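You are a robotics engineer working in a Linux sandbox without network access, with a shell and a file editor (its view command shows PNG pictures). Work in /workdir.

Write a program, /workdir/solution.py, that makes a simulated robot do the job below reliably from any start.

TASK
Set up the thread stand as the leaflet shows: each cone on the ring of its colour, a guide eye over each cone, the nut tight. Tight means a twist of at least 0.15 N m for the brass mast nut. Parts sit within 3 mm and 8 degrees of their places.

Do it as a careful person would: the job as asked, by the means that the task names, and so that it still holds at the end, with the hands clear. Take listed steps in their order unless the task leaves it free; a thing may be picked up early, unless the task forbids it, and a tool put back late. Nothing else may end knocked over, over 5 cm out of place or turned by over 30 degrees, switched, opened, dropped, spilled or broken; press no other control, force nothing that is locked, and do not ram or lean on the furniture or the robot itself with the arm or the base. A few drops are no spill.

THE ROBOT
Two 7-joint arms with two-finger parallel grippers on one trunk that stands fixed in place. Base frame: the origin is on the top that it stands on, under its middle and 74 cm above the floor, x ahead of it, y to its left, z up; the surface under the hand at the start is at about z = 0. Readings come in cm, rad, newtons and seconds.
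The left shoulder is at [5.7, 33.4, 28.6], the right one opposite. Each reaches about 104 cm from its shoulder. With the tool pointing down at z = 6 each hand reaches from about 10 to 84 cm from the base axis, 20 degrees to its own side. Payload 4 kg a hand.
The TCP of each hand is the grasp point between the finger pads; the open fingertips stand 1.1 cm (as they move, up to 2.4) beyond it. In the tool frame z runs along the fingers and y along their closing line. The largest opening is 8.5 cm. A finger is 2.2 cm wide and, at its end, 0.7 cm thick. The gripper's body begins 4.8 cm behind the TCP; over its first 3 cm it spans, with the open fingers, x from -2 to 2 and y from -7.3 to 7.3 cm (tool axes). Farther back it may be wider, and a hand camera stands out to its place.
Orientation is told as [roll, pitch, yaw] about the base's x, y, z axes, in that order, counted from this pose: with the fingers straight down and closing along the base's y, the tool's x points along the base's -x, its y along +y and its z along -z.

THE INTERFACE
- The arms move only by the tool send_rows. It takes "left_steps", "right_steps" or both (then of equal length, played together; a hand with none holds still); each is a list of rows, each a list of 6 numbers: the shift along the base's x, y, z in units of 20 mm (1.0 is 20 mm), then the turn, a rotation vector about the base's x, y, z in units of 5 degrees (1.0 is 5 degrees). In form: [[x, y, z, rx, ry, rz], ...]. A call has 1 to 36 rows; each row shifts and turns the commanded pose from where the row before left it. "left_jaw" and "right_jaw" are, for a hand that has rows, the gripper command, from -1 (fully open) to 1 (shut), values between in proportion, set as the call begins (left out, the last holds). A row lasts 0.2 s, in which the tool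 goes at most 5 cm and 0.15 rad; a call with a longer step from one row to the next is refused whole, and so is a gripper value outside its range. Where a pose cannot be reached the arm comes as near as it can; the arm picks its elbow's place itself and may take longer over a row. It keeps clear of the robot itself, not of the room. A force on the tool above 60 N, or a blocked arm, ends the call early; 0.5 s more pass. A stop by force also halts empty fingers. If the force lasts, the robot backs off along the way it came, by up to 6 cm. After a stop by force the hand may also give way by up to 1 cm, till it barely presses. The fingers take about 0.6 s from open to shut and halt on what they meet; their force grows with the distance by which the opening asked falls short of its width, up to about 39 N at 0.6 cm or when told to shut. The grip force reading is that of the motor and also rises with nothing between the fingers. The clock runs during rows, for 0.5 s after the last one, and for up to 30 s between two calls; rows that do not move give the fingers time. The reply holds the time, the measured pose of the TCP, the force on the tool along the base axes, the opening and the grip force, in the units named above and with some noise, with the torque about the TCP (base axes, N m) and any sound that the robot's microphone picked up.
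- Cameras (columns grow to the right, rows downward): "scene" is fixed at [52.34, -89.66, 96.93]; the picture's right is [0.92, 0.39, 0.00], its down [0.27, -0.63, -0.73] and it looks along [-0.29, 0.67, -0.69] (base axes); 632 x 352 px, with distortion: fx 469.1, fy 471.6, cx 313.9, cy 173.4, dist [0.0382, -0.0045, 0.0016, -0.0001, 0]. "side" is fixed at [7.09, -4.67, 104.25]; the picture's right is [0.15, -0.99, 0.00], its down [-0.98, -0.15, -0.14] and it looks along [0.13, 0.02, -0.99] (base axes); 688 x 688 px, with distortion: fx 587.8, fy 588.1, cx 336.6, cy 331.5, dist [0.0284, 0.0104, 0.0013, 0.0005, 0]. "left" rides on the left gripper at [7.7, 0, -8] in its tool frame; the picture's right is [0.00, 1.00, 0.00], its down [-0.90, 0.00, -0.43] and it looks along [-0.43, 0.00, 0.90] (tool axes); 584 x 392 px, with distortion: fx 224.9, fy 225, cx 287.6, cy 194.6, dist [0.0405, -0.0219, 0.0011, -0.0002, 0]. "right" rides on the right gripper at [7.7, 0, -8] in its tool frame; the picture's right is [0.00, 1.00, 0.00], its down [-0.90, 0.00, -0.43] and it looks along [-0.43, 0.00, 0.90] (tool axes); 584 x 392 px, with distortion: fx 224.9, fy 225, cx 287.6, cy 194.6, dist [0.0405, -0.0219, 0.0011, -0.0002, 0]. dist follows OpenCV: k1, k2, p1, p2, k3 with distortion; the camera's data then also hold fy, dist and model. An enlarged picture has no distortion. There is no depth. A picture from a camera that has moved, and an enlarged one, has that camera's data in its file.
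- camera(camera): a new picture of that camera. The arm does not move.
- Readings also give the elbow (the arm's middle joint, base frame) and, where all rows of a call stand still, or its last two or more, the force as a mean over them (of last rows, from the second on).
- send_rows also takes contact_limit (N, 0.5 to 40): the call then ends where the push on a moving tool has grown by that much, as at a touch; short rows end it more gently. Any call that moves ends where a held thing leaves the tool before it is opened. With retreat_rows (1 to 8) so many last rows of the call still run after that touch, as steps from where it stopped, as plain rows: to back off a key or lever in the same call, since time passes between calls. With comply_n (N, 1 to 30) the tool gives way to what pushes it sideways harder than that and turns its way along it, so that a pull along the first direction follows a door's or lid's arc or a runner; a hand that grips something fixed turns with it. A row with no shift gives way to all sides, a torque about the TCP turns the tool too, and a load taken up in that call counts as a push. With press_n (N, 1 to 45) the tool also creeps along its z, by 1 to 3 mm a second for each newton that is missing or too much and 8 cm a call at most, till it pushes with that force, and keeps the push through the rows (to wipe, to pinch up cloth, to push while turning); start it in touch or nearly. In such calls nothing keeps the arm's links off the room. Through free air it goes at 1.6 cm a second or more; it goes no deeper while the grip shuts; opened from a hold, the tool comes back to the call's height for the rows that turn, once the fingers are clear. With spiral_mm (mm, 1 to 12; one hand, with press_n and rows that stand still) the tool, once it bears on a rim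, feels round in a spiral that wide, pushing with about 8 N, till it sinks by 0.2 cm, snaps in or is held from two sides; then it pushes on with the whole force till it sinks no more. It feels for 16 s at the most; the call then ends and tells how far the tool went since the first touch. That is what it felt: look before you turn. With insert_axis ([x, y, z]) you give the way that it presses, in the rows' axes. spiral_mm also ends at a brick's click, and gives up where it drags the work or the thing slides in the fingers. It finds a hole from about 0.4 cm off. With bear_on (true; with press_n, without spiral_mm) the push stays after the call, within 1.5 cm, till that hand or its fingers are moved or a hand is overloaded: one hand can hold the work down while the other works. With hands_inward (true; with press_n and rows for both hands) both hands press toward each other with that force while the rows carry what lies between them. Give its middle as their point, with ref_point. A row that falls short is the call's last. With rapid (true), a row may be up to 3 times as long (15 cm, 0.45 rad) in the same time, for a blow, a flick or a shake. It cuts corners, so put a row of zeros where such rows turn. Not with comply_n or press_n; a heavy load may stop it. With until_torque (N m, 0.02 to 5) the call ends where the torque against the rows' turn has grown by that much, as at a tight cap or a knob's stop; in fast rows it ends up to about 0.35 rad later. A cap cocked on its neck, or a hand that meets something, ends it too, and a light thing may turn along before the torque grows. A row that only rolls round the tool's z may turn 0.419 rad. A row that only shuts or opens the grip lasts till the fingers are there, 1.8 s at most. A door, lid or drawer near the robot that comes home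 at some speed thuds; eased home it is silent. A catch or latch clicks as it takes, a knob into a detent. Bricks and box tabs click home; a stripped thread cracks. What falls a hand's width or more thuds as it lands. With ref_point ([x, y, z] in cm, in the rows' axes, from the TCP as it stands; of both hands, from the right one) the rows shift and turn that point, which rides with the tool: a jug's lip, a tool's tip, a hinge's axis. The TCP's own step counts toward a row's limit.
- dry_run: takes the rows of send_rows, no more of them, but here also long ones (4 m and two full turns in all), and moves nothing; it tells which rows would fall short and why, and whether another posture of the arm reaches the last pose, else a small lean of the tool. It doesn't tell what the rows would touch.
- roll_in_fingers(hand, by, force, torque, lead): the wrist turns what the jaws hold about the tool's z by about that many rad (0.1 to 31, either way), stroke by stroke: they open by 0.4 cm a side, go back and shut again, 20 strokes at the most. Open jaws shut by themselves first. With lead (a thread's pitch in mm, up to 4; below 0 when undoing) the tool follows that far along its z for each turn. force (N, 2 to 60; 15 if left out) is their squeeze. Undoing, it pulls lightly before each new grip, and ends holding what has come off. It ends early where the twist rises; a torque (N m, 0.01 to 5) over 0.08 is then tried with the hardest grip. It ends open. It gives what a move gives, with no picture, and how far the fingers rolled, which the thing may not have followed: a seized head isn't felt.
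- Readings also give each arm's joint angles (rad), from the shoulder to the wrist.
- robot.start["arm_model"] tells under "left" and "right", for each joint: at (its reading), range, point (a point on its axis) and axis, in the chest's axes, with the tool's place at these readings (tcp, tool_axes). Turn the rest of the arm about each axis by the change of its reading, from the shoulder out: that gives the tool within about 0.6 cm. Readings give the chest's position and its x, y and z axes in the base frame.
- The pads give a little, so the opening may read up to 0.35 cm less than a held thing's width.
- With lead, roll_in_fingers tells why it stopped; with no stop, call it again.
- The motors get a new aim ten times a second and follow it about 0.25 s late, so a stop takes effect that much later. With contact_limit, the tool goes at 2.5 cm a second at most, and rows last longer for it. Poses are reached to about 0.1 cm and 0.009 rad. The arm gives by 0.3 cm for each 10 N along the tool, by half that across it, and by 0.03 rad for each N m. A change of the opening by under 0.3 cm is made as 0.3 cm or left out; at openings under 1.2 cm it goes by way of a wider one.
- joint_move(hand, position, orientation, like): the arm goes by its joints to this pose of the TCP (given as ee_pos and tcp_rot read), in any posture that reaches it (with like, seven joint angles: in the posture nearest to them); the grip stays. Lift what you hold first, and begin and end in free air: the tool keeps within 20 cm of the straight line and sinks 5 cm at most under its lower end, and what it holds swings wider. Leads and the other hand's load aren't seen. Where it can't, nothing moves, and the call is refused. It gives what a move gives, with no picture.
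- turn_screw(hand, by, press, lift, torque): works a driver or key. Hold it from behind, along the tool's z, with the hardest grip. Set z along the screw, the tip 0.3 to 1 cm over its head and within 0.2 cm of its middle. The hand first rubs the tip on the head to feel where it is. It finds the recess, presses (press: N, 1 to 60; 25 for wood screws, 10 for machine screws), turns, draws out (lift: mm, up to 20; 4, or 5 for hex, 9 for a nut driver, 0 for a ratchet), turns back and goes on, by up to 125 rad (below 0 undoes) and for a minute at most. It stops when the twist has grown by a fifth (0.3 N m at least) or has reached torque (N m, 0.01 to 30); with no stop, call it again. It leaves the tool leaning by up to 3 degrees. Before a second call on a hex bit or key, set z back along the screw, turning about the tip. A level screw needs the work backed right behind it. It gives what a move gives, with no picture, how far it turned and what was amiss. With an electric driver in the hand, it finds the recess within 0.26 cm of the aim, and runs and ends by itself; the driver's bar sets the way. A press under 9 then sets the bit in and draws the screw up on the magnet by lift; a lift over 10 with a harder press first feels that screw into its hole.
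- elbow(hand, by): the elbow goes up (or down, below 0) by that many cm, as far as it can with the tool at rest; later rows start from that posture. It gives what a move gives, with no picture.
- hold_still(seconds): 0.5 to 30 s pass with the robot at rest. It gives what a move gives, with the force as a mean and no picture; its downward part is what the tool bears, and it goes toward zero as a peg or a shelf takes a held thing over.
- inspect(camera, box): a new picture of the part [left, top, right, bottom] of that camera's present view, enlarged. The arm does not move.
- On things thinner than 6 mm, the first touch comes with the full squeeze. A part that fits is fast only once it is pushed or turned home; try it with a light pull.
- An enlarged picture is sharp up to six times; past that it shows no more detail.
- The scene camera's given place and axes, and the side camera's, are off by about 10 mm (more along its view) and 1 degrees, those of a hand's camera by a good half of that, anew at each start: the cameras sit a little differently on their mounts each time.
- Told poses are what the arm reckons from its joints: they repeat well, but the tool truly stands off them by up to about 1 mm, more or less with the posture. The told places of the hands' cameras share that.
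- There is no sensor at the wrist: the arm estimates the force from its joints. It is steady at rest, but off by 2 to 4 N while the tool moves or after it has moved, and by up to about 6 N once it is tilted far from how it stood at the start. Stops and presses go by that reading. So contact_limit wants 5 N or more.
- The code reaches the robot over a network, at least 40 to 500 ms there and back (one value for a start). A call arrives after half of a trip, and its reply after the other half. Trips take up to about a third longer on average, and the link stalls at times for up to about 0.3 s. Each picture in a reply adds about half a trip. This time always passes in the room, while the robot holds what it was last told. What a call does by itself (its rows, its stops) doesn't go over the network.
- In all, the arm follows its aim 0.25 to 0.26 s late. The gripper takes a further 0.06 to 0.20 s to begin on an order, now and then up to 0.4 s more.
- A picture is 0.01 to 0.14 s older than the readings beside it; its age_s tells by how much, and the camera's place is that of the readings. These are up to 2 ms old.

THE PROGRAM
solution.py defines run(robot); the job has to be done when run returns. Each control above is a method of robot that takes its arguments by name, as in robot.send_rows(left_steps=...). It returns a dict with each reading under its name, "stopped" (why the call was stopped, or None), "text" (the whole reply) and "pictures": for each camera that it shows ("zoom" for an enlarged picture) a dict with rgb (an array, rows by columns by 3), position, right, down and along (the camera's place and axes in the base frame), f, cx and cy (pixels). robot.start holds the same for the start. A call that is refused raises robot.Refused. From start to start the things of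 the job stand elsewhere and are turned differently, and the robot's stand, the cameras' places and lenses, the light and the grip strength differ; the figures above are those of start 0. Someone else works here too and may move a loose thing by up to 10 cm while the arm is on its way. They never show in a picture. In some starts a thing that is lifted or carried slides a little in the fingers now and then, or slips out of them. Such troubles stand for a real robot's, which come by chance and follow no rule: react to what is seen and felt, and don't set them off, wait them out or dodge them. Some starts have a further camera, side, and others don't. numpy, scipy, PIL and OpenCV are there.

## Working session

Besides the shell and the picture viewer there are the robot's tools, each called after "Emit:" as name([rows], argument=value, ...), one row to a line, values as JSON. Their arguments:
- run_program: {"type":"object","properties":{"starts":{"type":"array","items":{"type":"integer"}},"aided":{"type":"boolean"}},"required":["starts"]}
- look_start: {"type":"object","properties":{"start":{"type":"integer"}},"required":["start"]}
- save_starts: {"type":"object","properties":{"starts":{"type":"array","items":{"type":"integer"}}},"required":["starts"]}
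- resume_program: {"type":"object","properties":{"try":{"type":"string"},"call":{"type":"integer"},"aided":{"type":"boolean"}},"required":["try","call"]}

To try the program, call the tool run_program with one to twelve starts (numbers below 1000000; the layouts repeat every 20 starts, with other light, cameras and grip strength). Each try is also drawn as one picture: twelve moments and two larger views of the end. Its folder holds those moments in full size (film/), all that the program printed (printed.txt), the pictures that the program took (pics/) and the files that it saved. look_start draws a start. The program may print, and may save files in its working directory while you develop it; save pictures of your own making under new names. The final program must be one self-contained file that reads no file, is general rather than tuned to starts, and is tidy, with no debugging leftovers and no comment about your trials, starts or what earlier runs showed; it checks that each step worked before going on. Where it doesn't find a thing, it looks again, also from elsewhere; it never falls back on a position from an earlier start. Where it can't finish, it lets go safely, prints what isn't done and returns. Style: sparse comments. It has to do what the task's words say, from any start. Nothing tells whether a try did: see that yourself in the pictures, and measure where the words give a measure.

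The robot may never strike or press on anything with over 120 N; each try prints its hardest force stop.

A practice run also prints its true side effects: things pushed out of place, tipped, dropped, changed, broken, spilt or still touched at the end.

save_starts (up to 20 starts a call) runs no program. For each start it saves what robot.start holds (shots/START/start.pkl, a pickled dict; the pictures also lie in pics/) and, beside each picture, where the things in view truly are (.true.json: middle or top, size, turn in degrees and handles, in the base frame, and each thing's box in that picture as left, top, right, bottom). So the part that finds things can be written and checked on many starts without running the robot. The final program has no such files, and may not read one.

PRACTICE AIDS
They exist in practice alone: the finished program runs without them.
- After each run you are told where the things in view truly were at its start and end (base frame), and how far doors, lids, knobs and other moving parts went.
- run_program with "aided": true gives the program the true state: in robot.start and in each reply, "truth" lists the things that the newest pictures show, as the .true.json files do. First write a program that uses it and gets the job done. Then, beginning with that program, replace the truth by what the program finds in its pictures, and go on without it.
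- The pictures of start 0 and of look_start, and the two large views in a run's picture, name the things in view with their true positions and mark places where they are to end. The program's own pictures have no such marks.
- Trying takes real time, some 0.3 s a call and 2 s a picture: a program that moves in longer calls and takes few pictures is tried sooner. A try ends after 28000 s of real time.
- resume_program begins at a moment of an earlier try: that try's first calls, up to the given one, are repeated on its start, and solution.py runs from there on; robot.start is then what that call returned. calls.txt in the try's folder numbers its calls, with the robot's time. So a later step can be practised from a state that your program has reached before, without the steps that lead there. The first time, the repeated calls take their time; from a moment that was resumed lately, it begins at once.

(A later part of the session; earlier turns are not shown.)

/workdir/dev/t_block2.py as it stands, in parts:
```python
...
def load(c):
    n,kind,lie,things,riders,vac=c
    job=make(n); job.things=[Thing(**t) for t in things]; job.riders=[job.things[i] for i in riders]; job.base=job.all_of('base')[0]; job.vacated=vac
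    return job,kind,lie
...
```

Emit:
run_program(starts=[450,451,452,453,454,455,456,457,458,459,460,461])

```text
start 450: the program ran to its end; ended at 735 s after 418 calls; force stops 0; side effects: none; picture: runs/041_start450/film.png
truly, at the start (base frame, cm): thread stand base middle [20.2, -6.0, 2.7], turned 10.0 degrees; felt washer middle [32.0, 15.3, 0.4], turned -41.0 degrees; cone holder middle [36.8, -27.0, 1.7], turned 100.0 degrees; felt washer middle [35.0, 28.2, 0.4], turned -24.0 degrees; cone holder middle [23.8, -30.1, 1.7], turned -9.0 degrees; felt washer middle [11.5, 10.3, 0.4], turned -97.0 degrees; cone holder middle [17.3, -26.7, 1.7], turned 93.0 degrees; blue thread cone middle [40.9, 18.5, 5.0], turned 93.0 degrees; red thread cone middle [38.2, -11.6, 5.0], turned 48.0 degrees; yellow thread cone middle [47.8, 8.2, 5.0], turned -97.0 degrees; stand mast middle [47.6, -9.5, 10.1], turned -101.0 degrees; thread guide middle [33.2, -42.6, 0.8], turned -72.0 degrees; brass mast nut middle [46.1, -0.2, 0.7], turned 61.0 degrees; green thread cone middle [48.0, -27.0, 5.0], turned 90.0 degrees; mast block middle [47.6, -9.5, 1.8], turned -101.0 degrees; leaflet middle [63.2, -3.5, 13.3], turned -90.0 degrees
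truly, at the end (base frame, cm): thread stand base middle [20.2, -6.0, 2.7], turned 10.0 degrees; felt washer middle [19.3, -0.7, 1.8], turned -74.0 degrees; cone holder middle [25.4, -7.8, 3.9], turned -176.0 degrees; felt washer middle [25.4, -7.8, 1.8], turned -57.0 degrees; cone holder middle [19.3, -0.7, 3.9], turned -7.0 degrees; felt washer middle [16.1, -9.5, 1.8], turned -102.0 degrees; cone holder middle [16.1, -9.5, 3.9], turned 103.0 degrees; blue thread cone middle [19.3, -0.7, 7.2], turned 51.0 degrees; red thread cone middle [16.1, -9.5, 7.2], turned 28.0 degrees; yellow thread cone middle [25.4, -7.8, 7.2], turned -132.0 degrees; stand mast middle [20.3, -6.0, 10.7], turned -109.0 degrees; thread guide middle [20.0, -4.7, 18.2], turned 10.0 degrees; brass mast nut middle [20.3, -6.0, 19.7], turned 71.0 degrees; chest section middle [27.8, -59.5, 1.2], turned -79.0 degrees; form plate middle [26.5, -72.5, 1.3], turned -84.0 degrees; hip section middle [37.8, -59.5, 1.2], turned -102.0 degrees
Trying again: the washer slipped out of the fingers.
The thread stand is set up.

start 451: the program ran to its end; ended at 687 s after 415 calls; force stops 0; side effects: none; picture: runs/041_start451/film.png
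truly, at the start (base frame, cm): thread stand base middle [31.2, 6.0, 2.7], turned 5.0 degrees; felt washer middle [37.7, 31.8, 0.4], turned -174.0 degrees; cone holder middle [10.4, -19.4, 1.7], turned 9.0 degrees; felt washer middle [14.4, 23.1, 0.4], turned -2.0 degrees; cone holder middle [29.9, -8.8, 1.7], turned 155.0 degrees; felt washer middle [28.0, 22.3, 0.4], turned 96.0 degrees; cone holder middle [17.3, -1.0, 1.7], turned -177.0 degrees; blue thread cone middle [19.1, 33.7, 5.0], turned 94.0 degrees; red thread cone middle [32.0, -16.5, 5.0], turned -21.0 degrees; yellow thread cone middle [44.8, 22.2, 5.0], turned 113.0 degrees; stand mast middle [46.5, 6.7, 10.1], turned -96.0 degrees; thread guide middle [20.4, -29.2, 0.8], turned -177.0 degrees; brass mast nut middle [20.5, -19.5, 0.7], turned -179.0 degrees; green thread cone middle [48.0, -17.0, 5.0], turned 90.0 degrees; leaflet middle [62.5, 1.6, 13.3], turned -91.0 degrees; mast block middle [46.5, 6.7, 1.8], turned -96.0 degrees
truly, at the end (base frame, cm): thread stand base middle [31.2, 6.0, 2.7], turned 5.0 degrees; felt washer middle [30.7, 11.3, 1.8], turned -177.0 degrees; cone holder middle [26.9, 2.9, 3.9], turned 44.0 degrees; felt washer middle [26.8, 2.9, 1.8], turned 21.0 degrees; cone holder middle [30.7, 11.4, 3.9], turned 167.0 degrees; felt washer middle [36.1, 3.7, 1.8], turned 71.0 degrees; cone holder middle [36.1, 3.8, 3.9], turned 144.0 degrees; blue thread cone middle [30.7, 11.4, 7.2], turned 77.0 degrees; red thread cone middle [26.9, 2.9, 7.2], turned 0.0 degrees; yellow thread cone middle [36.1, 3.7, 7.2], turned 89.0 degrees; stand mast middle [31.2, 6.0, 10.7], turned -53.0 degrees; thread guide middle [32.5, 5.4, 18.2], turned -116.0 degrees; brass mast nut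 middle [31.2, 6.0, 19.7], turned -162.0 degrees; form plate middle [26.5, -62.5, 1.3], turned -84.0 degrees; chest section middle [27.8, -49.5, 1.2], turned -79.0 degrees; belly section middle [36.1, -62.0, 1.2], turned -95.0 degrees
The thread stand is set up.

start 452: the program ran to its end; ended at 670 s after 392 calls; force stops 0; side effects: none; picture: runs/041_start452/film.png
truly, at the start (base frame, cm): thread stand base middle [30.5, -5.0, 2.7], turned -90.0 degrees; felt washer middle [44.1, 14.8, 0.4], turned 111.0 degrees; cone holder middle [20.2, -35.3, 1.7], turned 119.0 degrees; felt washer middle [9.7, 20.3, 0.4], turned -78.0 degrees; cone holder middle [26.4, -20.0, 1.7], turned -87.0 degrees; felt washer middle [24.8, 12.7, 0.4], turned -163.0 degrees; cone holder middle [15.1, -21.3, 1.7], turned 24.0 degrees; blue thread cone middle [34.2, 13.7, 5.0], turned 6.0 degrees; red thread cone middle [47.5, -16.2, 5.0], turned 87.0 degrees; yellow thread cone middle [56.6, 17.7, 5.0], turned -100.0 degrees; stand mast middle [45.8, -7.1, 10.1], turned -72.0 degrees; thread guide middle [34.8, -33.0, 0.8], turned -85.0 degrees; brass mast nut middle [41.4, -19.7, 0.7], turned -8.0 degrees; green thread cone middle [48.0, -27.0, 5.0], turned 90.0 degrees; leaflet middle [64.0, -9.2, 13.3], turned -89.0 degrees; mast block middle [45.8, -7.1, 1.8], turned -72.0 degrees
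truly, at the end (base frame, cm): thread stand base middle [30.5, -5.0, 2.7], turned -90.0 degrees; felt washer middle [35.9, -5.0, 1.8], turned 97.0 degrees; cone holder middle [27.8, -9.6, 3.9], turned 134.0 degrees; felt washer middle [27.8, -9.6, 1.8], turned -9.0 degrees; cone holder middle [35.9, -5.0, 3.9], turned -98.0 degrees; felt washer middle [27.8, -0.3, 1.8], turned -179.0 degrees; cone holder middle [27.8, -0.3, 3.9], turned 47.0 degrees; blue thread cone middle [35.9, -5.0, 7.2], turned -8.0 degrees; red thread cone middle [27.8, -0.3, 7.2], turned 80.0 degrees; yellow thread cone middle [27.7, -9.6, 7.2], turned -130.0 degrees; stand mast middle [30.5, -5.0, 10.7], turned -92.0 degrees; thread guide middle [31.8, -5.0, 18.2], turned -93.0 degrees; brass mast nut middle [30.5, -5.0, 19.7], turned 8.0 degrees; chest section middle [27.8, -59.5, 1.2], turned -79.0 degrees; form plate middle [26.5, -72.5, 1.3], turned -84.0 degrees; hip section middle [37.8, -59.5, 1.2], turned -102.0 degrees
truly, parts that move: light switch rocker turns from -7 (shut) to 7 (open) degrees: 7 at the start, 7 to 7 on the way, 7 at the end
Trying again: the guide slipped out of the fingers.
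The thread stand is set up.

start 453: the program ran to its end; ended at 922 s after 431 calls; force stops 0; side effects: none; picture: runs/041_start453/film.png
truly, at the start (base frame, cm): thread stand base middle [17.8, 8.8, 2.7], turned -90.0 degrees; felt washer middle [16.1, 34.2, 0.4], turned 67.0 degrees; cone holder middle [9.5, -15.6, 1.7], turned -77.0 degrees; felt washer middle [18.6, 24.8, 0.4], turned -169.0 degrees; cone holder middle [0.8, -14.3, 1.7], turned 96.0 degrees; felt washer middle [30.4, 28.3, 0.4], turned -45.0 degrees; cone holder middle [35.4, -27.0, 1.7], turned 170.0 degrees; blue thread cone middle [38.5, 19.5, 5.0], turned 88.0 degrees; red thread cone middle [37.4, -2.3, 5.0], turned 11.0 degrees; yellow thread cone middle [32.8, 38.7, 5.0], turned 154.0 degrees; stand mast middle [36.7, 9.5, 10.1], turned -115.0 degrees; thread guide middle [22.8, -10.8, 0.8], turned -55.0 degrees; brass mast nut middle [20.0, -28.4, 0.7], turned 160.0 degrees; green thread cone middle [38.0, -12.0, 5.0], turned 90.0 degrees; leaflet middle [53.7, 6.1, 13.3], turned -91.0 degrees; mast block middle [36.7, 9.5, 1.8], turned -115.0 degrees
truly, at the end (base frame, cm): thread stand base middle [17.8, 8.8, 2.7], turned -90.0 degrees; felt washer middle [15.1, 4.1, 1.8], turned 152.0 degrees; cone holder middle [23.2, 8.8, 3.9], turned -55.0 degrees; felt washer middle [15.0, 13.5, 1.8], turned -95.0 degrees; cone holder middle [15.1, 4.1, 3.9], turned 119.0 degrees; felt washer middle [23.1, 8.8, 1.8], turned -14.0 degrees; cone holder middle [15.0, 13.5, 3.9], turned -123.0 degrees; blue thread cone middle [23.2, 8.9, 7.2], turned 58.0 degrees; red thread cone middle [15.0, 13.5, 7.2], turned 71.0 degrees; yellow thread cone middle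 [15.1, 4.0, 7.2], turned 71.0 degrees; stand mast middle [17.8, 8.8, 10.7], turned -151.0 degrees; thread guide middle [19.1, 8.8, 18.2], turned -91.0 degrees; brass mast nut middle [17.8, 8.8, 19.7], turned 157.0 degrees; belly section middle [26.1, -57.0, 1.2], turned -95.0 degrees; form plate middle [16.5, -57.5, 1.3], turned -84.0 degrees; shoulder section middle [35.5, -57.0, 1.2], turned -105.0 degrees
Trying again: the washer does not sit right in the fingers.
The thread stand is set up.

start 454: the program ran to its end; ended at 708 s after 406 calls; force stops 0; side effects: none; picture: runs/041_start454/film.png
truly, at the start (base frame, cm): thread stand base middle [26.6, -11.3, 2.7], turned 88.0 degrees; felt washer middle [40.4, 13.2, 0.4], turned -149.0 degrees; cone holder middle [20.9, -26.2, 1.7], turned -14.0 degrees; felt washer middle [33.0, 4.4, 0.4], turned 157.0 degrees; cone holder middle [40.3, -46.2, 1.7], turned 15.0 degrees; felt washer middle [5.4, 10.0, 0.4], turned -102.0 degrees; cone holder middle [41.4, -19.3, 1.7], turned 100.0 degrees; blue thread cone middle [28.9, 13.6, 5.0], turned -126.0 degrees; red thread cone middle [32.8, -28.2, 5.0], turned -94.0 degrees; yellow thread cone middle [40.9, -2.4, 5.0], turned -90.0 degrees; stand mast middle [41.7, -11.3, 10.1], turned -103.0 degrees; thread guide middle [10.5, -45.1, 0.8], turned 91.0 degrees; brass mast nut middle [12.5, 2.8, 0.7], turned -85.0 degrees; green thread cone middle [43.0, -32.0, 5.0], turned 90.0 degrees; rib section middle [41.5, -64.5, 1.2], turned -86.0 degrees; hip section middle [32.8, -64.5, 1.2], turned -102.0 degrees
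truly, at the end (base frame, cm): thread stand base middle [26.6, -11.3, 2.7], turned 88.0 degrees; felt washer middle [29.4, -6.7, 1.8], turned 164.0 degrees; cone holder middle [29.2, -16.0, 3.9], turned -1.0 degrees; felt washer middle [21.2, -11.1, 1.8], turned 102.0 degrees; cone holder middle [29.4, -6.7, 3.9], turned 77.0 degrees; felt washer middle [29.2, -16.0, 1.8], turned -166.0 degrees; cone holder middle [21.2, -11.2, 3.9], turned 175.0 degrees; blue thread cone middle [21.2, -11.2, 7.2], turned -157.0 degrees; red thread cone middle [29.2, -16.1, 7.2], turned -86.0 degrees; yellow thread cone middle [29.4, -6.7, 7.2], turned -107.0 degrees; stand mast middle [26.6, -11.3, 10.7], turned -92.0 degrees; thread guide middle [27.2, -12.5, 18.2], turned -153.0 degrees; brass mast nut middle [26.6, -11.3, 19.7], turned -131.0 degrees; chest section middle [22.8, -64.5, 1.2], turned -79.0 degrees; hip section middle [32.8, -64.5, 1.2], turned -102.0 degrees
Trying again: the holder is not where it was.
The thread stand is set up.

start 455: the program ran to its end; ended at 999 s after 557 calls; force stops 0; side effects: none; picture: runs/041_start455/film.png
truly, at the start (base frame, cm): thread stand base middle [32.2, -2.6, 2.7], turned 5.0 degrees; felt washer middle [10.3, 17.3, 0.4], turned -131.0 degrees; cone holder middle [8.5, -15.4, 1.7], turned 43.0 degrees; felt washer middle [15.6, 31.8, 0.4], turned -56.0 degrees; cone holder middle [30.4, 15.3, 1.7], turned -119.0 degrees; felt washer middle [24.8, 27.4, 0.4], turned 81.0 degrees; cone holder middle [10.6, -22.5, 1.7], turned -32.0 degrees; blue thread cone middle [34.4, 40.8, 5.0], turned -41.0 degrees; red thread cone middle [31.4, -17.9, 5.0], turned 0.0 degrees; yellow thread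 cone middle [47.7, 27.4, 5.0], turned -179.0 degrees; stand mast middle [45.4, 13.9, 10.1], turned -122.0 degrees; thread guide middle [26.0, -30.5, 0.8], turned 76.0 degrees; brass mast nut middle [14.6, -1.2, 0.7], turned 59.0 degrees; green thread cone middle [48.0, -17.0, 5.0], turned 90.0 degrees; leaflet middle [63.0, 0.9, 13.3], turned -87.0 degrees; mast block middle [45.4, 13.9, 1.8], turned -122.0 degrees
truly, at the end (base frame, cm): thread stand base middle [31.8, -2.7, 2.7], turned 5.0 degrees; felt washer middle [31.3, 2.7, 1.8], turned 174.0 degrees; cone holder middle [31.4, 2.7, 3.9], turned 32.0 degrees; felt washer middle [27.4, -5.7, 1.8], turned -146.0 degrees; cone holder middle [36.7, -5.0, 3.9], turned -145.0 degrees; felt washer middle [36.6, -5.0, 1.8], turned 92.0 degrees; cone holder middle [27.4, -5.8, 3.9], turned -30.0 degrees; blue thread cone middle [31.4, 2.7, 7.2], turned -104.0 degrees; red thread cone middle [27.4, -5.8, 7.2], turned -3.0 degrees; yellow thread cone middle [36.7, -5.0, 7.2], turned 133.0 degrees; stand mast middle [31.8, -2.7, 10.7], turned -175.0 degrees; thread guide middle [30.7, -3.4, 18.2], turned 124.0 degrees; brass mast nut middle [31.8, -2.7, 19.7], turned 67.0 degrees; form plate middle [26.5, -62.5, 1.3], turned -84.0 degrees; chest section middle [27.8, -49.5, 1.2], turned -79.0 degrees; belly section middle [36.1, -62.0, 1.2], turned -95.0 degrees
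Trying again: the washer slipped out of the fingers.
Trying again: the washer had fallen.
Trying again: the washer slipped out of the fingers.
Trying again: the holder slipped out of the fingers.
The thread stand is set up.

start 456: the program ran to its end; ended at 689 s after 407 calls; force stops 0; side effects: none; picture: runs/041_start456/film.png
truly, at the start (base frame, cm): thread stand base middle [26.2, 10.1, 2.7], turned -91.0 degrees; felt washer middle [6.2, 21.0, 0.4], turned -25.0 degrees; cone holder middle [19.2, -17.5, 1.7], turned -176.0 degrees; felt washer middle [29.6, 26.6, 0.4], turned 170.0 degrees; cone holder middle [10.6, 1.3, 1.7], turned -153.0 degrees; felt washer middle [16.1, 32.4, 0.4], turned 144.0 degrees; cone holder middle [30.5, -26.9, 1.7], turned 29.0 degrees; blue thread cone middle [33.1, 35.4, 5.0], turned -107.0 degrees; red thread cone middle [41.7, -0.8, 5.0], turned 135.0 degrees; yellow thread cone middle [41.2, 26.3, 5.0], turned -126.0 degrees; stand mast middle [42.1, 8.7, 10.1], turned -93.0 degrees; thread guide middle [33.2, -14.9, 0.8], turned -65.0 degrees; brass mast nut middle [22.1, -5.5, 0.7], turned 78.0 degrees; green thread cone middle [43.0, -12.0, 5.0], turned 90.0 degrees; leaflet middle [58.4, 10.0, 13.3], turned -90.0 degrees; mast block middle [42.1, 8.7, 1.8], turned -93.0 degrees
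truly, at the end (base frame, cm): thread stand base middle [26.2, 10.1, 2.7], turned -91.0 degrees; felt washer middle [23.6, 14.8, 1.8], turned -117.0 degrees; cone holder middle [31.7, 10.1, 3.9], turned -154.0 degrees; felt washer middle [31.6, 10.1, 1.8], turned -147.0 degrees; cone holder middle [23.5, 5.4, 3.9], turned -116.0 degrees; felt washer middle [23.5, 5.5, 1.8], turned 83.0 degrees; cone holder middle [23.6, 14.9, 3.9], turned 51.0 degrees; blue thread cone middle [31.7, 10.1, 7.2], turned -153.0 degrees; red thread cone middle [23.7, 14.8, 7.2], turned 134.0 degrees; yellow thread cone middle [23.6, 5.4, 7.2], turned -172.0 degrees; stand mast middle [26.2, 10.1, 10.7], turned -90.0 degrees; thread guide middle [27.6, 10.1, 18.2], turned -91.0 degrees; brass mast nut middle [26.2, 10.1, 19.7], turned 89.0 degrees; form plate middle [21.5, -57.5, 1.3], turned -84.0 degrees; belly section middle [31.1, -57.0, 1.2], turned -95.0 degrees; chest section middle [22.8, -44.5, 1.2], turned -79.0 degrees
The thread stand is set up.

start 457: the program ran to its end; ended at 856 s after 473 calls; force stops 0; side effects: none; picture: runs/041_start457/film.png
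truly, at the start (base frame, cm): thread stand base middle [31.3, 9.6, 2.7], turned 89.0 degrees; felt washer middle [44.2, 31.0, 0.4], turned 89.0 degrees; cone holder middle [31.6, -9.4, 1.7], turned 6.0 degrees; felt washer middle [24.2, 39.1, 0.4], turned -175.0 degrees; cone holder middle [13.0, 5.9, 1.7], turned -129.0 degrees; felt washer middle [23.7, 24.5, 0.4], turned 10.0 degrees; cone holder middle [18.8, -33.1, 1.7], turned -97.0 degrees; blue thread cone middle [33.9, 25.0, 5.0], turned 133.0 degrees; red thread cone middle [38.9, -7.7, 5.0], turned 96.0 degrees; yellow thread cone middle [35.0, 35.9, 5.0], turned 152.0 degrees; stand mast middle [46.7, 10.0, 10.1], turned -70.0 degrees; thread guide middle [30.8, -24.2, 0.8], turned -73.0 degrees; brass mast nut middle [24.1, -13.9, 0.7], turned 8.0 degrees; green thread cone middle [48.0, -17.0, 5.0], turned 90.0 degrees; leaflet middle [63.3, 1.4, 13.3], turned -92.0 degrees; mast block middle [46.7, 10.0, 1.8], turned -70.0 degrees
truly, at the end (base frame, cm): thread stand base middle [31.3, 9.6, 2.7], turned 89.0 degrees; felt washer middle [25.9, 9.7, 1.8], turned -72.0 degrees; cone holder middle [25.9, 9.8, 3.9], turned -11.0 degrees; felt washer middle [33.9, 4.9, 1.8], turned -147.0 degrees; cone holder middle [34.1, 14.3, 3.9], turned -134.0 degrees; felt washer middle [34.1, 14.3, 1.8], turned -7.0 degrees; cone holder middle [33.9, 5.0, 3.9], turned -61.0 degrees; blue thread cone middle [25.9, 9.8, 7.2], turned 72.0 degrees; red thread cone middle [33.9, 5.0, 7.2], turned 103.0 degrees; yellow thread cone middle [34.2, 14.3, 7.2], turned 115.0 degrees; stand mast middle [31.3, 9.7, 10.7], turned -90.0 degrees; thread guide middle [32.0, 10.8, 18.2], turned -32.0 degrees; brass mast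 nut middle [31.3, 9.6, 19.7], turned 27.0 degrees; form plate middle [26.5, -62.5, 1.3], turned -84.0 degrees; chest section middle [27.8, -49.5, 1.2], turned -79.0 degrees; belly section middle [36.1, -62.0, 1.2], turned -95.0 degrees
Trying again: the left arm does not get the washer to its seat.
Trying again: the holder slipped out of the fingers.
The thread stand is set up.

start 458: the program ran to its end; ended at 688 s after 397 calls; force stops 0; side effects: none; picture: runs/041_start458/film.png
truly, at the start (base frame, cm): thread stand base middle [30.5, 5.0, 2.7], turned -90.0 degrees; felt washer middle [28.5, 40.1, 0.4], turned 163.0 degrees; cone holder middle [16.8, -4.1, 1.7], turned 13.0 degrees; felt washer middle [25.1, 20.3, 0.4], turned 160.0 degrees; cone holder middle [11.4, -19.8, 1.7], turned 164.0 degrees; felt washer middle [36.2, 24.1, 0.4], turned 33.0 degrees; cone holder middle [29.9, -27.2, 1.7], turned 67.0 degrees; blue thread cone middle [47.3, 32.3, 5.0], turned 50.0 degrees; red thread cone middle [46.6, -7.4, 5.0], turned 64.0 degrees; yellow thread cone middle [45.3, 17.4, 5.0], turned -17.0 degrees; stand mast middle [46.8, 8.9, 10.1], turned -88.0 degrees; thread guide middle [31.3, -13.2, 0.8], turned -59.0 degrees; brass mast nut middle [10.2, -5.4, 0.7], turned -76.0 degrees; mast block middle [46.8, 8.9, 1.8], turned -88.0 degrees; leaflet middle [63.5, 4.3, 13.3], turned -91.0 degrees; green thread cone middle [48.0, -17.0, 5.0], turned 90.0 degrees
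truly, at the end (base frame, cm): thread stand base middle [30.5, 5.0, 2.7], turned -90.0 degrees; felt washer middle [27.8, 0.3, 1.8], turned 59.0 degrees; cone holder middle [27.9, 9.7, 3.9], turned 58.0 degrees; felt washer middle [35.8, 5.0, 1.8], turned 167.0 degrees; cone holder middle [27.8, 0.3, 3.9], turned -166.0 degrees; felt washer middle [27.8, 9.7, 1.8], turned 32.0 degrees; cone holder middle [35.9, 5.0, 3.9], turned 97.0 degrees; blue thread cone middle [35.9, 5.0, 7.2], turned 12.0 degrees; red thread cone middle [27.9, 9.6, 7.2], turned 64.0 degrees; yellow thread cone middle [27.8, 0.3, 7.2], turned -99.0 degrees; stand mast middle [30.5, 5.0, 10.7], turned -89.0 degrees; thread guide middle [31.9, 5.0, 18.2], turned -91.0 degrees; brass mast nut middle [30.5, 5.0, 19.7], turned -52.0 degrees; form plate middle [26.5, -62.5, 1.3], turned -84.0 degrees; chest section middle [27.8, -49.5, 1.2], turned -79.0 degrees; belly section middle [36.1, -62.0, 1.2], turned -95.0 degrees
Trying again: the washer is not where it was.
The thread stand is set up.

start 459: the program ran to its end; ended at 980 s after 546 calls; force stops 0; side effects: none; picture: runs/041_start459/film.png
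truly, at the start (base frame, cm): thread stand base middle [33.3, -17.6, 2.7], turned -46.0 degrees; felt washer middle [18.8, -8.0, 0.4], turned 43.0 degrees; cone holder middle [41.5, -48.8, 1.7], turned -55.0 degrees; felt washer middle [1.3, -16.4, 0.4], turned -115.0 degrees; cone holder middle [48.6, -31.8, 1.7], turned 99.0 degrees; felt washer middle [14.9, 2.5, 0.4], turned 64.0 degrees; cone holder middle [53.0, -24.6, 1.7], turned -88.0 degrees; blue thread cone middle [30.7, 7.3, 5.0], turned -31.0 degrees; red thread cone middle [36.4, 1.2, 5.0], turned 44.0 degrees; yellow thread cone middle [20.5, 19.7, 5.0], turned 21.0 degrees; stand mast middle [45.1, -6.8, 10.1], turned -30.0 degrees; thread guide middle [27.3, -42.9, 0.8], turned -56.0 degrees; brass mast nut middle [13.6, -24.6, 0.7], turned -134.0 degrees; leaflet middle [56.9, 3.9, 13.3], turned -44.0 degrees; mast block middle [45.1, -6.8, 1.8], turned -30.0 degrees; chest section middle [68.8, -57.8, 1.2], turned -34.0 degrees
truly, at the end (base frame, cm): thread stand base middle [33.3, -17.6, 2.7], turned -46.0 degrees; felt washer middle [37.2, -13.9, 1.8], turned 11.0 degrees; cone holder middle [37.3, -13.8, 3.9], turned 3.0 degrees; felt washer middle [34.6, -22.8, 1.8], turned 168.0 degrees; cone holder middle [34.6, -22.8, 3.9], turned 119.0 degrees; felt washer middle [28.2, -16.1, 1.8], turned 19.0 degrees; cone holder middle [28.1, -16.0, 3.9], turned -90.0 degrees; blue thread cone middle [37.2, -13.8, 7.2], turned -55.0 degrees; red thread cone middle [28.1, -16.0, 7.2], turned 5.0 degrees; yellow thread cone middle [34.6, -22.9, 7.2], turned 129.0 degrees; stand mast middle [33.3, -17.6, 10.7], turned -47.0 degrees; thread guide middle [34.3, -16.7, 18.2], turned -47.0 degrees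; brass mast nut middle [33.3, -17.6, 19.7], turned -131.0 degrees
The thread stand is set up.

start 460: the program ran to its end; ended at 731 s after 400 calls; force stops 0; side effects: none; picture: runs/041_start460/film.png
truly, at the start (base frame, cm): thread stand base middle [26.5, 0.2, 2.7], turned -90.0 degrees; felt washer middle [10.2, 9.8, 0.4], turned 77.0 degrees; cone holder middle [23.0, -13.9, 1.7], turned 24.0 degrees; felt washer middle [24.8, 34.6, 0.4], turned 28.0 degrees; cone holder middle [11.6, -7.1, 1.7], turned -178.0 degrees; felt washer middle [0.6, 21.9, 0.4], turned 103.0 degrees; cone holder middle [22.3, -36.5, 1.7], turned 140.0 degrees; blue thread cone middle [38.4, 25.8, 5.0], turned -104.0 degrees; red thread cone middle [41.5, -12.5, 5.0], turned 90.0 degrees; yellow thread cone middle [38.8, 17.2, 5.0], turned 83.0 degrees; stand mast middle [41.4, -3.4, 10.1], turned -91.0 degrees; thread guide middle [33.5, -22.5, 0.8], turned -91.0 degrees; brass mast nut middle [26.9, 15.7, 0.7], turned 12.0 degrees; leaflet middle [58.3, -11.4, 13.3], turned -91.0 degrees; green thread cone middle [43.0, -22.0, 5.0], turned 90.0 degrees; mast block middle [41.4, -3.4, 1.8], turned -91.0 degrees
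truly, at the end (base frame, cm): thread stand base middle [26.5, 0.2, 2.7], turned -90.0 degrees; felt washer middle [31.9, 0.3, 1.8], turned 16.0 degrees; cone holder middle [23.7, 4.9, 3.9], turned 39.0 degrees; felt washer middle [23.8, 4.9, 1.8], turned 22.0 degrees; cone holder middle [31.8, 0.2, 3.9], turned -163.0 degrees; felt washer middle [23.8, -4.4, 1.8], turned -17.0 degrees; cone holder middle [23.8, -4.5, 3.9], turned 155.0 degrees; blue thread cone middle [31.9, 0.2, 7.2], turned -126.0 degrees; red thread cone middle [23.6, 4.9, 7.2], turned 87.0 degrees; yellow thread cone middle [23.8, -4.4, 7.2], turned 38.0 degrees; stand mast middle [26.5, 0.2, 10.7], turned -90.0 degrees; thread guide middle [27.9, 0.2, 18.2], turned -92.0 degrees; brass mast nut middle [26.5, 0.2, 19.7], turned -23.0 degrees; chest section middle [22.8, -54.5, 1.2], turned -79.0 degrees; form plate middle [21.5, -67.5, 1.3], turned -84.0 degrees; hip section middle [32.8, -54.5, 1.2], turned -102.0 degrees
Trying again: the washer slipped out of the fingers.
The thread stand is set up.

start 461: the program ran to its end; ended at 6280 s after 5725 calls; force stops 0; side effects: none; picture: runs/041_start461/film.png
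truly, at the start (base frame, cm): thread stand base middle [24.6, -7.2, 2.7], turned 178.0 degrees; felt washer middle [30.4, 33.2, 0.4], turned 25.0 degrees; cone holder middle [29.8, 9.7, 1.7], turned 60.0 degrees; felt washer middle [20.8, 14.0, 0.4], turned 162.0 degrees; cone holder middle [18.9, -33.7, 1.7], turned -75.0 degrees; felt washer middle [50.8, 23.0, 0.4], turned -42.0 degrees; cone holder middle [26.9, -28.7, 1.7], turned -154.0 degrees; blue thread cone middle [39.8, 20.4, 5.0], turned -73.0 degrees; red thread cone middle [47.2, -16.1, 5.0], turned -124.0 degrees; yellow thread cone middle [46.2, 4.3, 5.0], turned 50.0 degrees; stand mast middle [39.3, -5.4, 10.1], turned -93.0 degrees; thread guide middle [38.2, -29.9, 0.8], turned -65.0 degrees; brass mast nut middle [15.2, 6.5, 0.7], turned 64.0 degrees; green thread cone middle [48.0, -27.0, 5.0], turned 90.0 degrees; mast block middle [39.3, -5.4, 1.8], turned -93.0 degrees; leaflet middle [63.8, -7.1, 13.3], turned -91.0 degrees
truly, at the end (base frame, cm): 
Trying again: the holder is not where it was.
Trying again: the holder slipped out of the fingers.
Trying again: the hand met something on its way to the holder.
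Trying again: no holder was found.
Trying again: no holder was found.
Trying again: no holder was found.
Trying again: no holder was found.
Trying again: no holder was found.
Trying again: no holder was found.
Trying again: no holder was found.
Trying again: no holder was found.
Trying again: no holder was found.
Trying again: no holder was found.
Trying again: no holder was found.
Trying again: no holder was found.
Trying again: no holder was found.
Trying again: no holder was found.
Giving up: too many attempts failed.
Not done: fitting the holder, fitting the red cone, fitting the yellow cone, fitting the blue cone, fitting the mast, fitting the guide, fitting the nut, tightening the nut, setting the guide's eyes over the cones.
```

View /workdir/runs/041_start461/film.png

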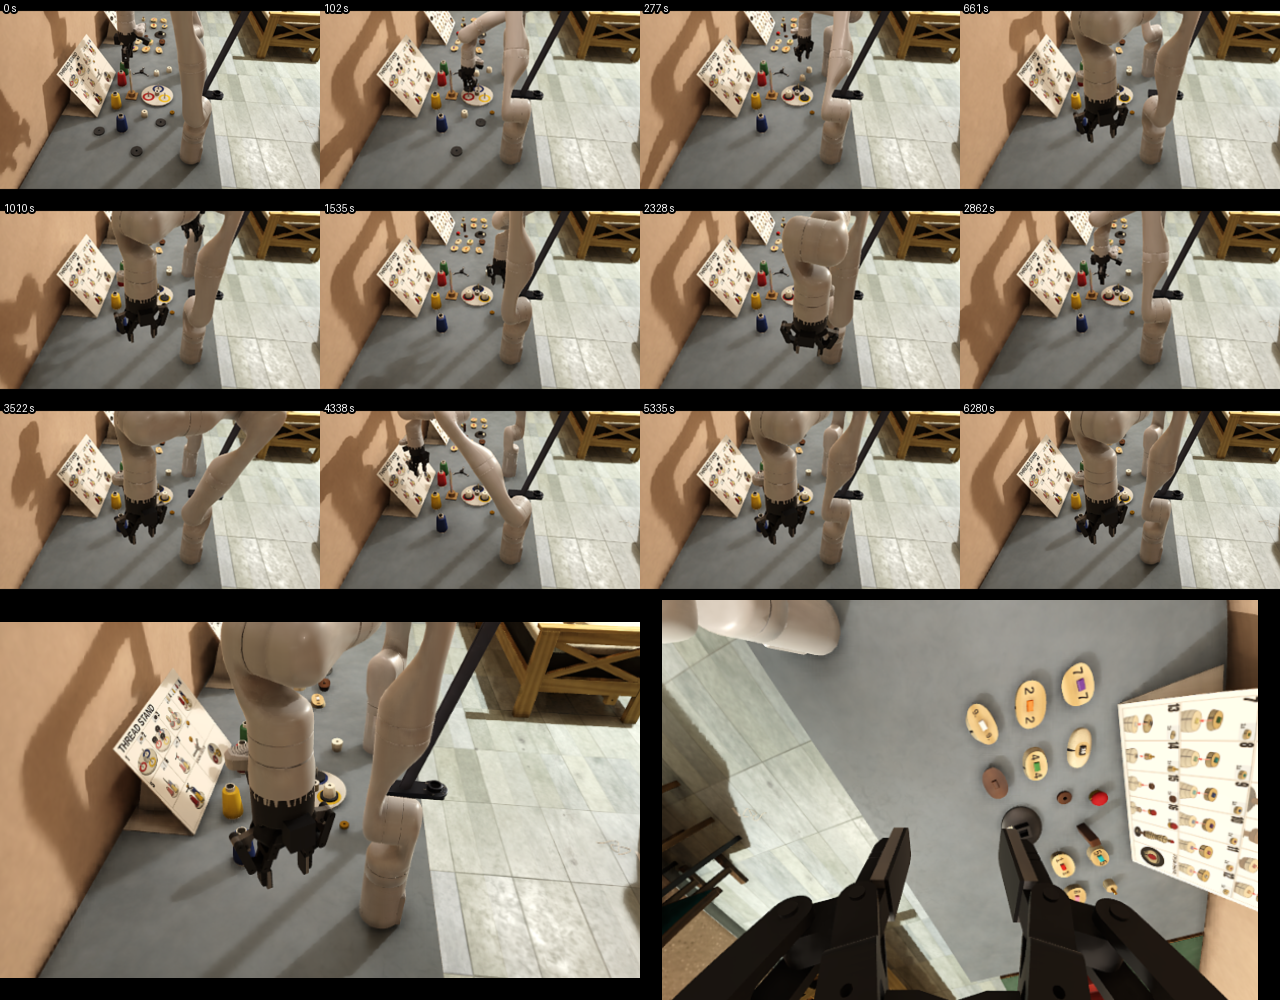

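```bash
cd /workdir; ls runs/041_start461 | head; ls runs/041_start461/pics | wc -l; ls runs/041_start461/pics | grep png | sed -n 50,130p | tr '\n' ' '; echo; sed -n 120,260p runs/041_start461/calls.txt | awk '{printf "%s:%s:%s ", $1,$2,$4}'; du -sh runs; df -h /workdir | tail -1
```

```text
calls.txt
film
film.png
pics
printed.txt
solution.py
5636
082_zoom.png 083_scene.png 084_right.png 085_left.png 086_side.png 090_zoom.png 094_zoom.png 098_zoom.png 1002_zoom.png 1003_zoom.png 1004_zoom.png 1005_zoom.png 1006_zoom.png 1007_zoom.png 1008_zoom.png 1024_zoom.png 1027_zoom.png 1032_zoom.png 1035_zoom.png 1036_zoom.png 1039_zoom.png 103_zoom.png 1040_zoom.png 1045_zoom.png 104_zoom.png 1050_zoom.png 1051_zoom.png 1052_zoom.png 1053_zoom.png 1054_zoom.png 1055_zoom.png 1056_zoom.png 1057_zoom.png 1060_zoom.png 1063_right.png 1066_zoom.png 1069_zoom.png 1072_zoom.png 1075_right.png 1078_zoom.png 107_zoom.png 1081_zoom.png 1084_zoom.png 1087_right.png 108_zoom.png 1091_zoom.png 1094_zoom.png 1097_zoom.png 1100_zoom.png 1101_zoom.png 1102_zoom.png 1103_zoom.png 1104_zoom.png 1105_zoom.png 1106_zoom.png 1107_zoom.png 1110_right.png 1113_zoom.png 1116_zoom.png 1119_zoom.png 1124_zoom.png 1125_zoom.png 1126_zoom.png 1127_zoom.png 1128_zoom.png 1129_zoom.png 1130_zoom.png 1131_zoom.png 1134_left.png 1138_zoom.png 1142_zoom.png 1145_zoom.png 1146_zoom.png 1147_zoom.png 1148_zoom.png 1149_zoom.png 114_zoom.png 1150_zoom.png 1151_zoom.png 1152_zoom.png 1157_zoom.png 
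120:149.7:send_rows 121:154.6:send_rows 122:154.8:inspect 123:155.8:send_rows 124:157.9:send_rows 125:159.5:send_rows 126:159.7:inspect 127:160.7:dry_run 128:164.1:send_rows 129:164.3:inspect 130:165.3:send_rows 131:170.5:send_rows 132:170.6:inspect 133:172.3:send_rows 134:174.4:send_rows 135:176.3:send_rows 136:176.5:inspect 137:176.8:dry_run 138:180.8:send_rows 139:181.0:inspect 140:181.4:inspect 141:182.4:send_rows 142:183.3:send_rows 143:183.5:inspect 144:184.0:inspect 145:185.4:send_rows 146:190.1:send_rows 147:191.7:send_rows 148:193.4:send_rows 149:193.5:inspect 150:195.6:dry_run 151:198.6:send_rows 152:198.8:inspect 153:199.9:send_rows 154:205.3:send_rows 155:205.4:inspect 156:207.7:send_rows 157:209.6:send_rows 158:211.2:send_rows 159:211.4:inspect 160:211.7:dry_run 161:213.8:send_rows 162:213.9:inspect 163:214.3:inspect 164:215.3:send_rows 165:216.2:send_rows 166:216.3:inspect 167:216.8:inspect 168:218.2:send_rows 169:222.1:send_rows 170:223.9:send_rows 171:225.8:send_rows 172:225.9:inspect 173:227.2:dry_run 174:233.5:send_rows 175:234.5:dry_run 176:234.6:dry_run 177:243.0:send_rows 178:243.2:inspect 179:244.2:send_rows 180:248.8:send_rows 181:248.9:inspect 182:250.6:send_rows 183:251.5:dry_run 184:258.3:send_rows 185:258.5:dry_run 186:262.1:send_rows 187:262.3:inspect 188:262.5:inspect 189:262.8:inspect 190:263.0:inspect 191:263.3:inspect 192:263.5:inspect 193:264.2:inspect 194:265.2:dry_run 195:269.0:send_rows 196:270.1:dry_run 197:277.3:send_rows 198:277.5:inspect 199:278.5:send_rows 200:283.0:send_rows 201:283.2:inspect 202:285.5:send_rows 203:287.3:send_rows 204:289.1:send_rows 205:290.6:send_rows 206:292.2:send_rows 207:293.2:dry_run 208:300.0:send_rows 209:300.2:dry_run 210:304.2:send_rows 211:304.4:inspect 212:304.7:inspect 213:304.9:inspect 214:305.1:inspect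 215:305.4:inspect 216:305.6:inspect 217:306.2:inspect 218:306.5:inspect 219:306.8:dry_run 220:308.6:send_rows 221:308.8:inspect 222:309.1:inspect 223:310.6:dry_run 224:311.9:send_rows 225:312.0:camera 226:312.3:dry_run 227:314.1:send_rows 228:314.3:inspect 229:314.7:dry_run 230:317.0:send_rows 231:317.1:inspect 232:317.4:dry_run 233:319.1:send_rows 234:319.2:inspect 235:322.6:dry_run 236:330.6:send_rows 237:331.7:send_rows 238:331.8:inspect 239:332.1:inspect 240:332.3:inspect 241:332.6:inspect 242:332.9:inspect 243:333.2:inspect 244:334.3:inspect 245:334.6:inspect 246:336.7:dry_run 247:340.3:send_rows 248:340.5:camera 249:340.7:dry_run 250:343.5:send_rows 251:343.7:inspect 252:343.9:dry_run 253:345.8:send_rows 254:345.9:inspect 255:346.2:dry_run 256:351.0:send_rows 257:351.1:inspect 258:355.0:dry_run 259:357.1:send_rows 260:357.2:camera 14G	runs
/dev/vda        252G   16G   67G  19% /
```

```bash
cd /workdir/runs/041_start461; python3 - <<'E'
import glob,re,cv2,numpy as np,os,json
fs=sorted(glob.glob('pics/*.png'),key=lambda f:int(os.path.basename(f).split('_')[0]))
print(len(fs))
sel=[f for f in fs if 225<=int(os.path.basename(f).split('_')[0])<=340]
print([os.path.basename(f) for f in fs if 150<=int(os.path.basename(f).split('_')[0])<=340])
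E
cat pics/$(ls pics | grep json | sed -n 200p) | head -c 600
```

```text
2818
['150_zoom.png', '153_zoom.png', '158_zoom.png', '161_zoom.png', '162_zoom.png', '165_zoom.png', '166_zoom.png', '172_zoom.png', '176_zoom.png', '179_zoom.png', '184_zoom.png', '187_zoom.png', '188_zoom.png', '191_zoom.png', '192_zoom.png', '198_zoom.png', '205_zoom.png', '209_zoom.png', '216_zoom.png', '217_zoom.png', '218_zoom.png', '219_zoom.png', '220_zoom.png', '221_zoom.png', '222_zoom.png', '228_zoom.png', '231_zoom.png', '242_zoom.png', '243_zoom.png', '244_zoom.png', '245_zoom.png', '246_zoom.png', '247_zoom.png', '248_zoom.png', '249_zoom.png', '253_zoom.png', '254_zoom.png', '257_right.png', '260_zoom.png', '263_zoom.png', '266_zoom.png', '271_zoom.png', '272_zoom.png', '273_zoom.png', '274_zoom.png', '275_zoom.png', '276_zoom.png', '277_zoom.png', '278_zoom.png', '281_right.png', '284_zoom.png', '287_zoom.png', '291_zoom.png', '294_right.png', '297_zoom.png', '300_zoom.png', '303_zoom.png', '307_right.png', '310_zoom.png', '313_zoom.png', '316_zoom.png', '319_zoom.png', '320_zoom.png', '321_zoom.png', '322_zoom.png', '323_zoom.png', '324_zoom.png', '325_zoom.png', '326_zoom.png', '330_right.png', '333_zoom.png', '336_zoom.png', '339_zoom.png']
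{"position": [17.81, 21.07, 14.8], "right": [0.9244, 0.3816, -0.0], "down": [0.3454, -0.8367, 0.4251], "along": [0.1622, -0.3929, -0.9052], "f": 733.7, "cx": 293.7, "cy": 57.3, "age_s": 0.025}
```

```bash
cd /workdir/runs/041_start461; cat > /tmp/g.py <<'E'
import sys,glob,cv2,numpy as np
cols=int(sys.argv[1]); w=1500//cols; h=w*392//584
ims=[]
for n in sys.argv[2:]:
    f=glob.glob('pics/%03d_*.png'%int(n))[0]
    im=cv2.resize(cv2.imread(f),(w,h),interpolation=cv2.INTER_AREA)
    cv2.putText(im,n,(4,18),0,0.6,(0,255,0),2); ims.append(im)
while len(ims)%cols: ims.append(np.zeros_like(ims[0]))
cv2.imwrite('/tmp/a.png',np.vstack([np.hstack(ims[i:i+cols]) for i in range(0,len(ims),cols)]))
E
python3 /tmp/g.py 5 172 176 179 184 187 188 191 192 198 205 209 216 217 218 219 220 221 222 228 231 242 243 244 245 246 247 248 249 253 254 257 260 263 266 278
```

```text
(no output)
```

View /tmp/a.png

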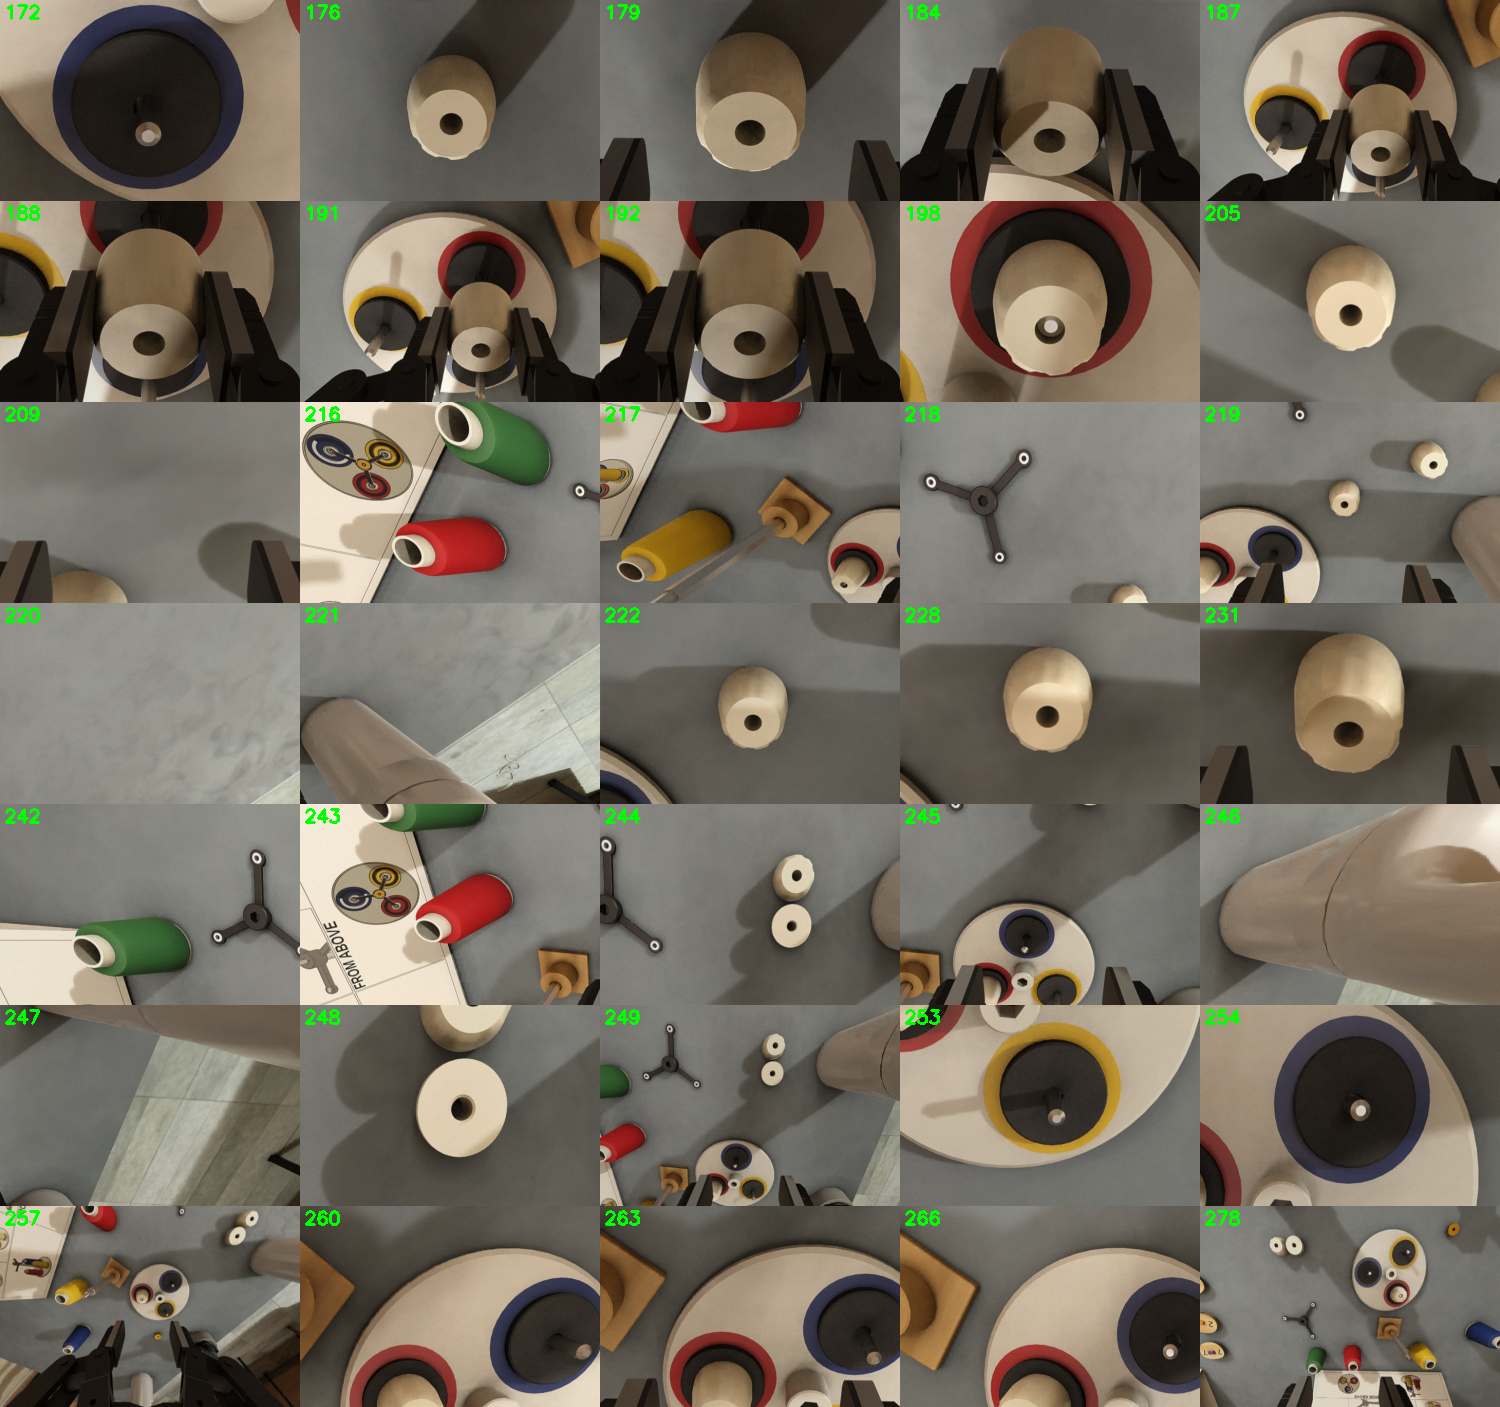

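```bash
cd /workdir/runs/041_start461; python3 - <<'E'
import glob,os,json,numpy as np
fs=sorted(glob.glob('pics/*.json'),key=lambda f:int(os.path.basename(f).split('_')[0]))
calls=[l.split() for l in open('calls.txt')]
pc=[c for c in calls if c[-1] in('inspect','camera')]
fs=[f for f in fs if not os.path.basename(f).startswith('000')]
print(len(pc),len(fs))
out=[]
for f,c in zip(fs,pc):
    n=int(os.path.basename(f).split('_')[0])
    if 250<n<900:
        d=json.load(open(f)); p=np.array(d['position']); 
        ray=np.array(d['along'])+np.array(d['right'])*(292-d['cx'])/d['f']+np.array(d['down'])*(196-d['cy'])/d['f']
        q=p+ray*(2-p[2])/ray[2]
        if d['f']>650: out.append('%d/c%s(%.0f,%.0f|%.0f)'%(n,c[0],q[0],q[1],p[2]))
print(' '.join(out))
E
```

```text
2814 2814
253/c221(20,-4|36) 254/c222(25,-13|36) 260/c228(31,-11|28) 263/c231(31,-11|27) 266/c234(32,-11|28) 277/c244(18,-29|50) 284/c251(54,8|27) 287/c254(54,7|26) 291/c257(55,8|27) 297/c263(53,10|27) 300/c266(53,10|26) 303/c269(53,10|27) 310/c275(30,-13|28) 313/c278(29,-13|28) 316/c281(29,-12|28) 325/c290(18,-30|46) 333/c297(33,-7|27) 336/c300(33,-7|26) 339/c303(33,-8|27) 351/c314(20,-27|50) 358/c321(51,2|27) 362/c324(51,2|26) 365/c327(51,2|27) 374/c336(19,-26|46) 381/c343(32,-3|29) 384/c346(32,-3|28) 388/c349(32,-4|29) 394/c355(27,-4|29) 397/c358(27,-5|28) 400/c361(27,-5|29) 418/c378(55,-22|30) 421/c381(54,-24|29) 424/c384(53,-22|30) 431/c390(28,-56|27) 434/c393(28,-56|26) 437/c396(28,-56|27) 443/c402(29,-61|29) 446/c405(28,-61|27) 449/c408(29,-60|29) 462/c420(54,2|51) 463/c421(18,-29|51) 471/c429(55,-28|27) 474/c432(55,-28|26) 477/c435(55,-29|27) 484/c441(49,-24|29) 487/c444(49,-23|29) 490/c447(50,-24|29) 500/c457(18,-31|45) 507/c464(27,-13|29) 511/c467(27,-14|28) 514/c470(26,-15|29) 521/c477(18,-31|28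) 524/c480(18,-31|27) 527/c483(18,-30|28) 534/c489(23,-4|29) 537/c492(22,-4|28) 540/c495(22,-3|29) 555/c510(46,-57|28) 560/c514(45,-57|27) 563/c517(45,-57|28) 573/c527(19,-30|52) 580/c534(38,-57|27) 583/c537(38,-56|26) 586/c540(38,-56|27) 607/c560(20,-29|51) 624/c577(4,4|27) 628/c580(4,4|27) 663/c615(19,-34|23) 666/c618(19,-34|13) 681/c632(18,-29|50) 685/c636(20,-4|36) 686/c637(24,-13|36) 692/c643(53,-20|30) 695/c646(54,-21|29) 698/c649(52,-22|30) 705/c655(31,-9|28) 708/c658(31,-10|27) 711/c661(31,-10|28) 720/c670(18,-30|46) 727/c677(33,-7|27) 730/c680(33,-7|26) 733/c683(33,-8|27) 739/c689(29,-13|28) 742/c692(29,-14|27) 745/c695(29,-14|28) 758/c707(20,-27|50) 765/c714(55,3|28) 768/c717(55,3|27) 771/c720(55,3|28) 777/c726(32,-5|29) 780/c729(33,-5|28) 783/c732(33,-6|29) 789/c738(52,2|27) 793/c741(52,2|26) 796/c744(52,2|27) 811/c759(28,-4|29) 814/c762(29,-5|28) 817/c765(28,-5|29) 834/c782(28,-56|27) 837/c785(28,-56|26) 840/c788(28,-56|27) 847/c794(30,-59|31) 850/c797(29,-61|30) 853/c800(28,-60|31) 862/c809(19,-30|51) 870/c817(19,-31|27) 873/c820(19,-30|26) 876/c823(19,-30|27) 886/c832(18,-30|45) 894/c840(1,-39|27) 897/c843(2,-39|28)
```

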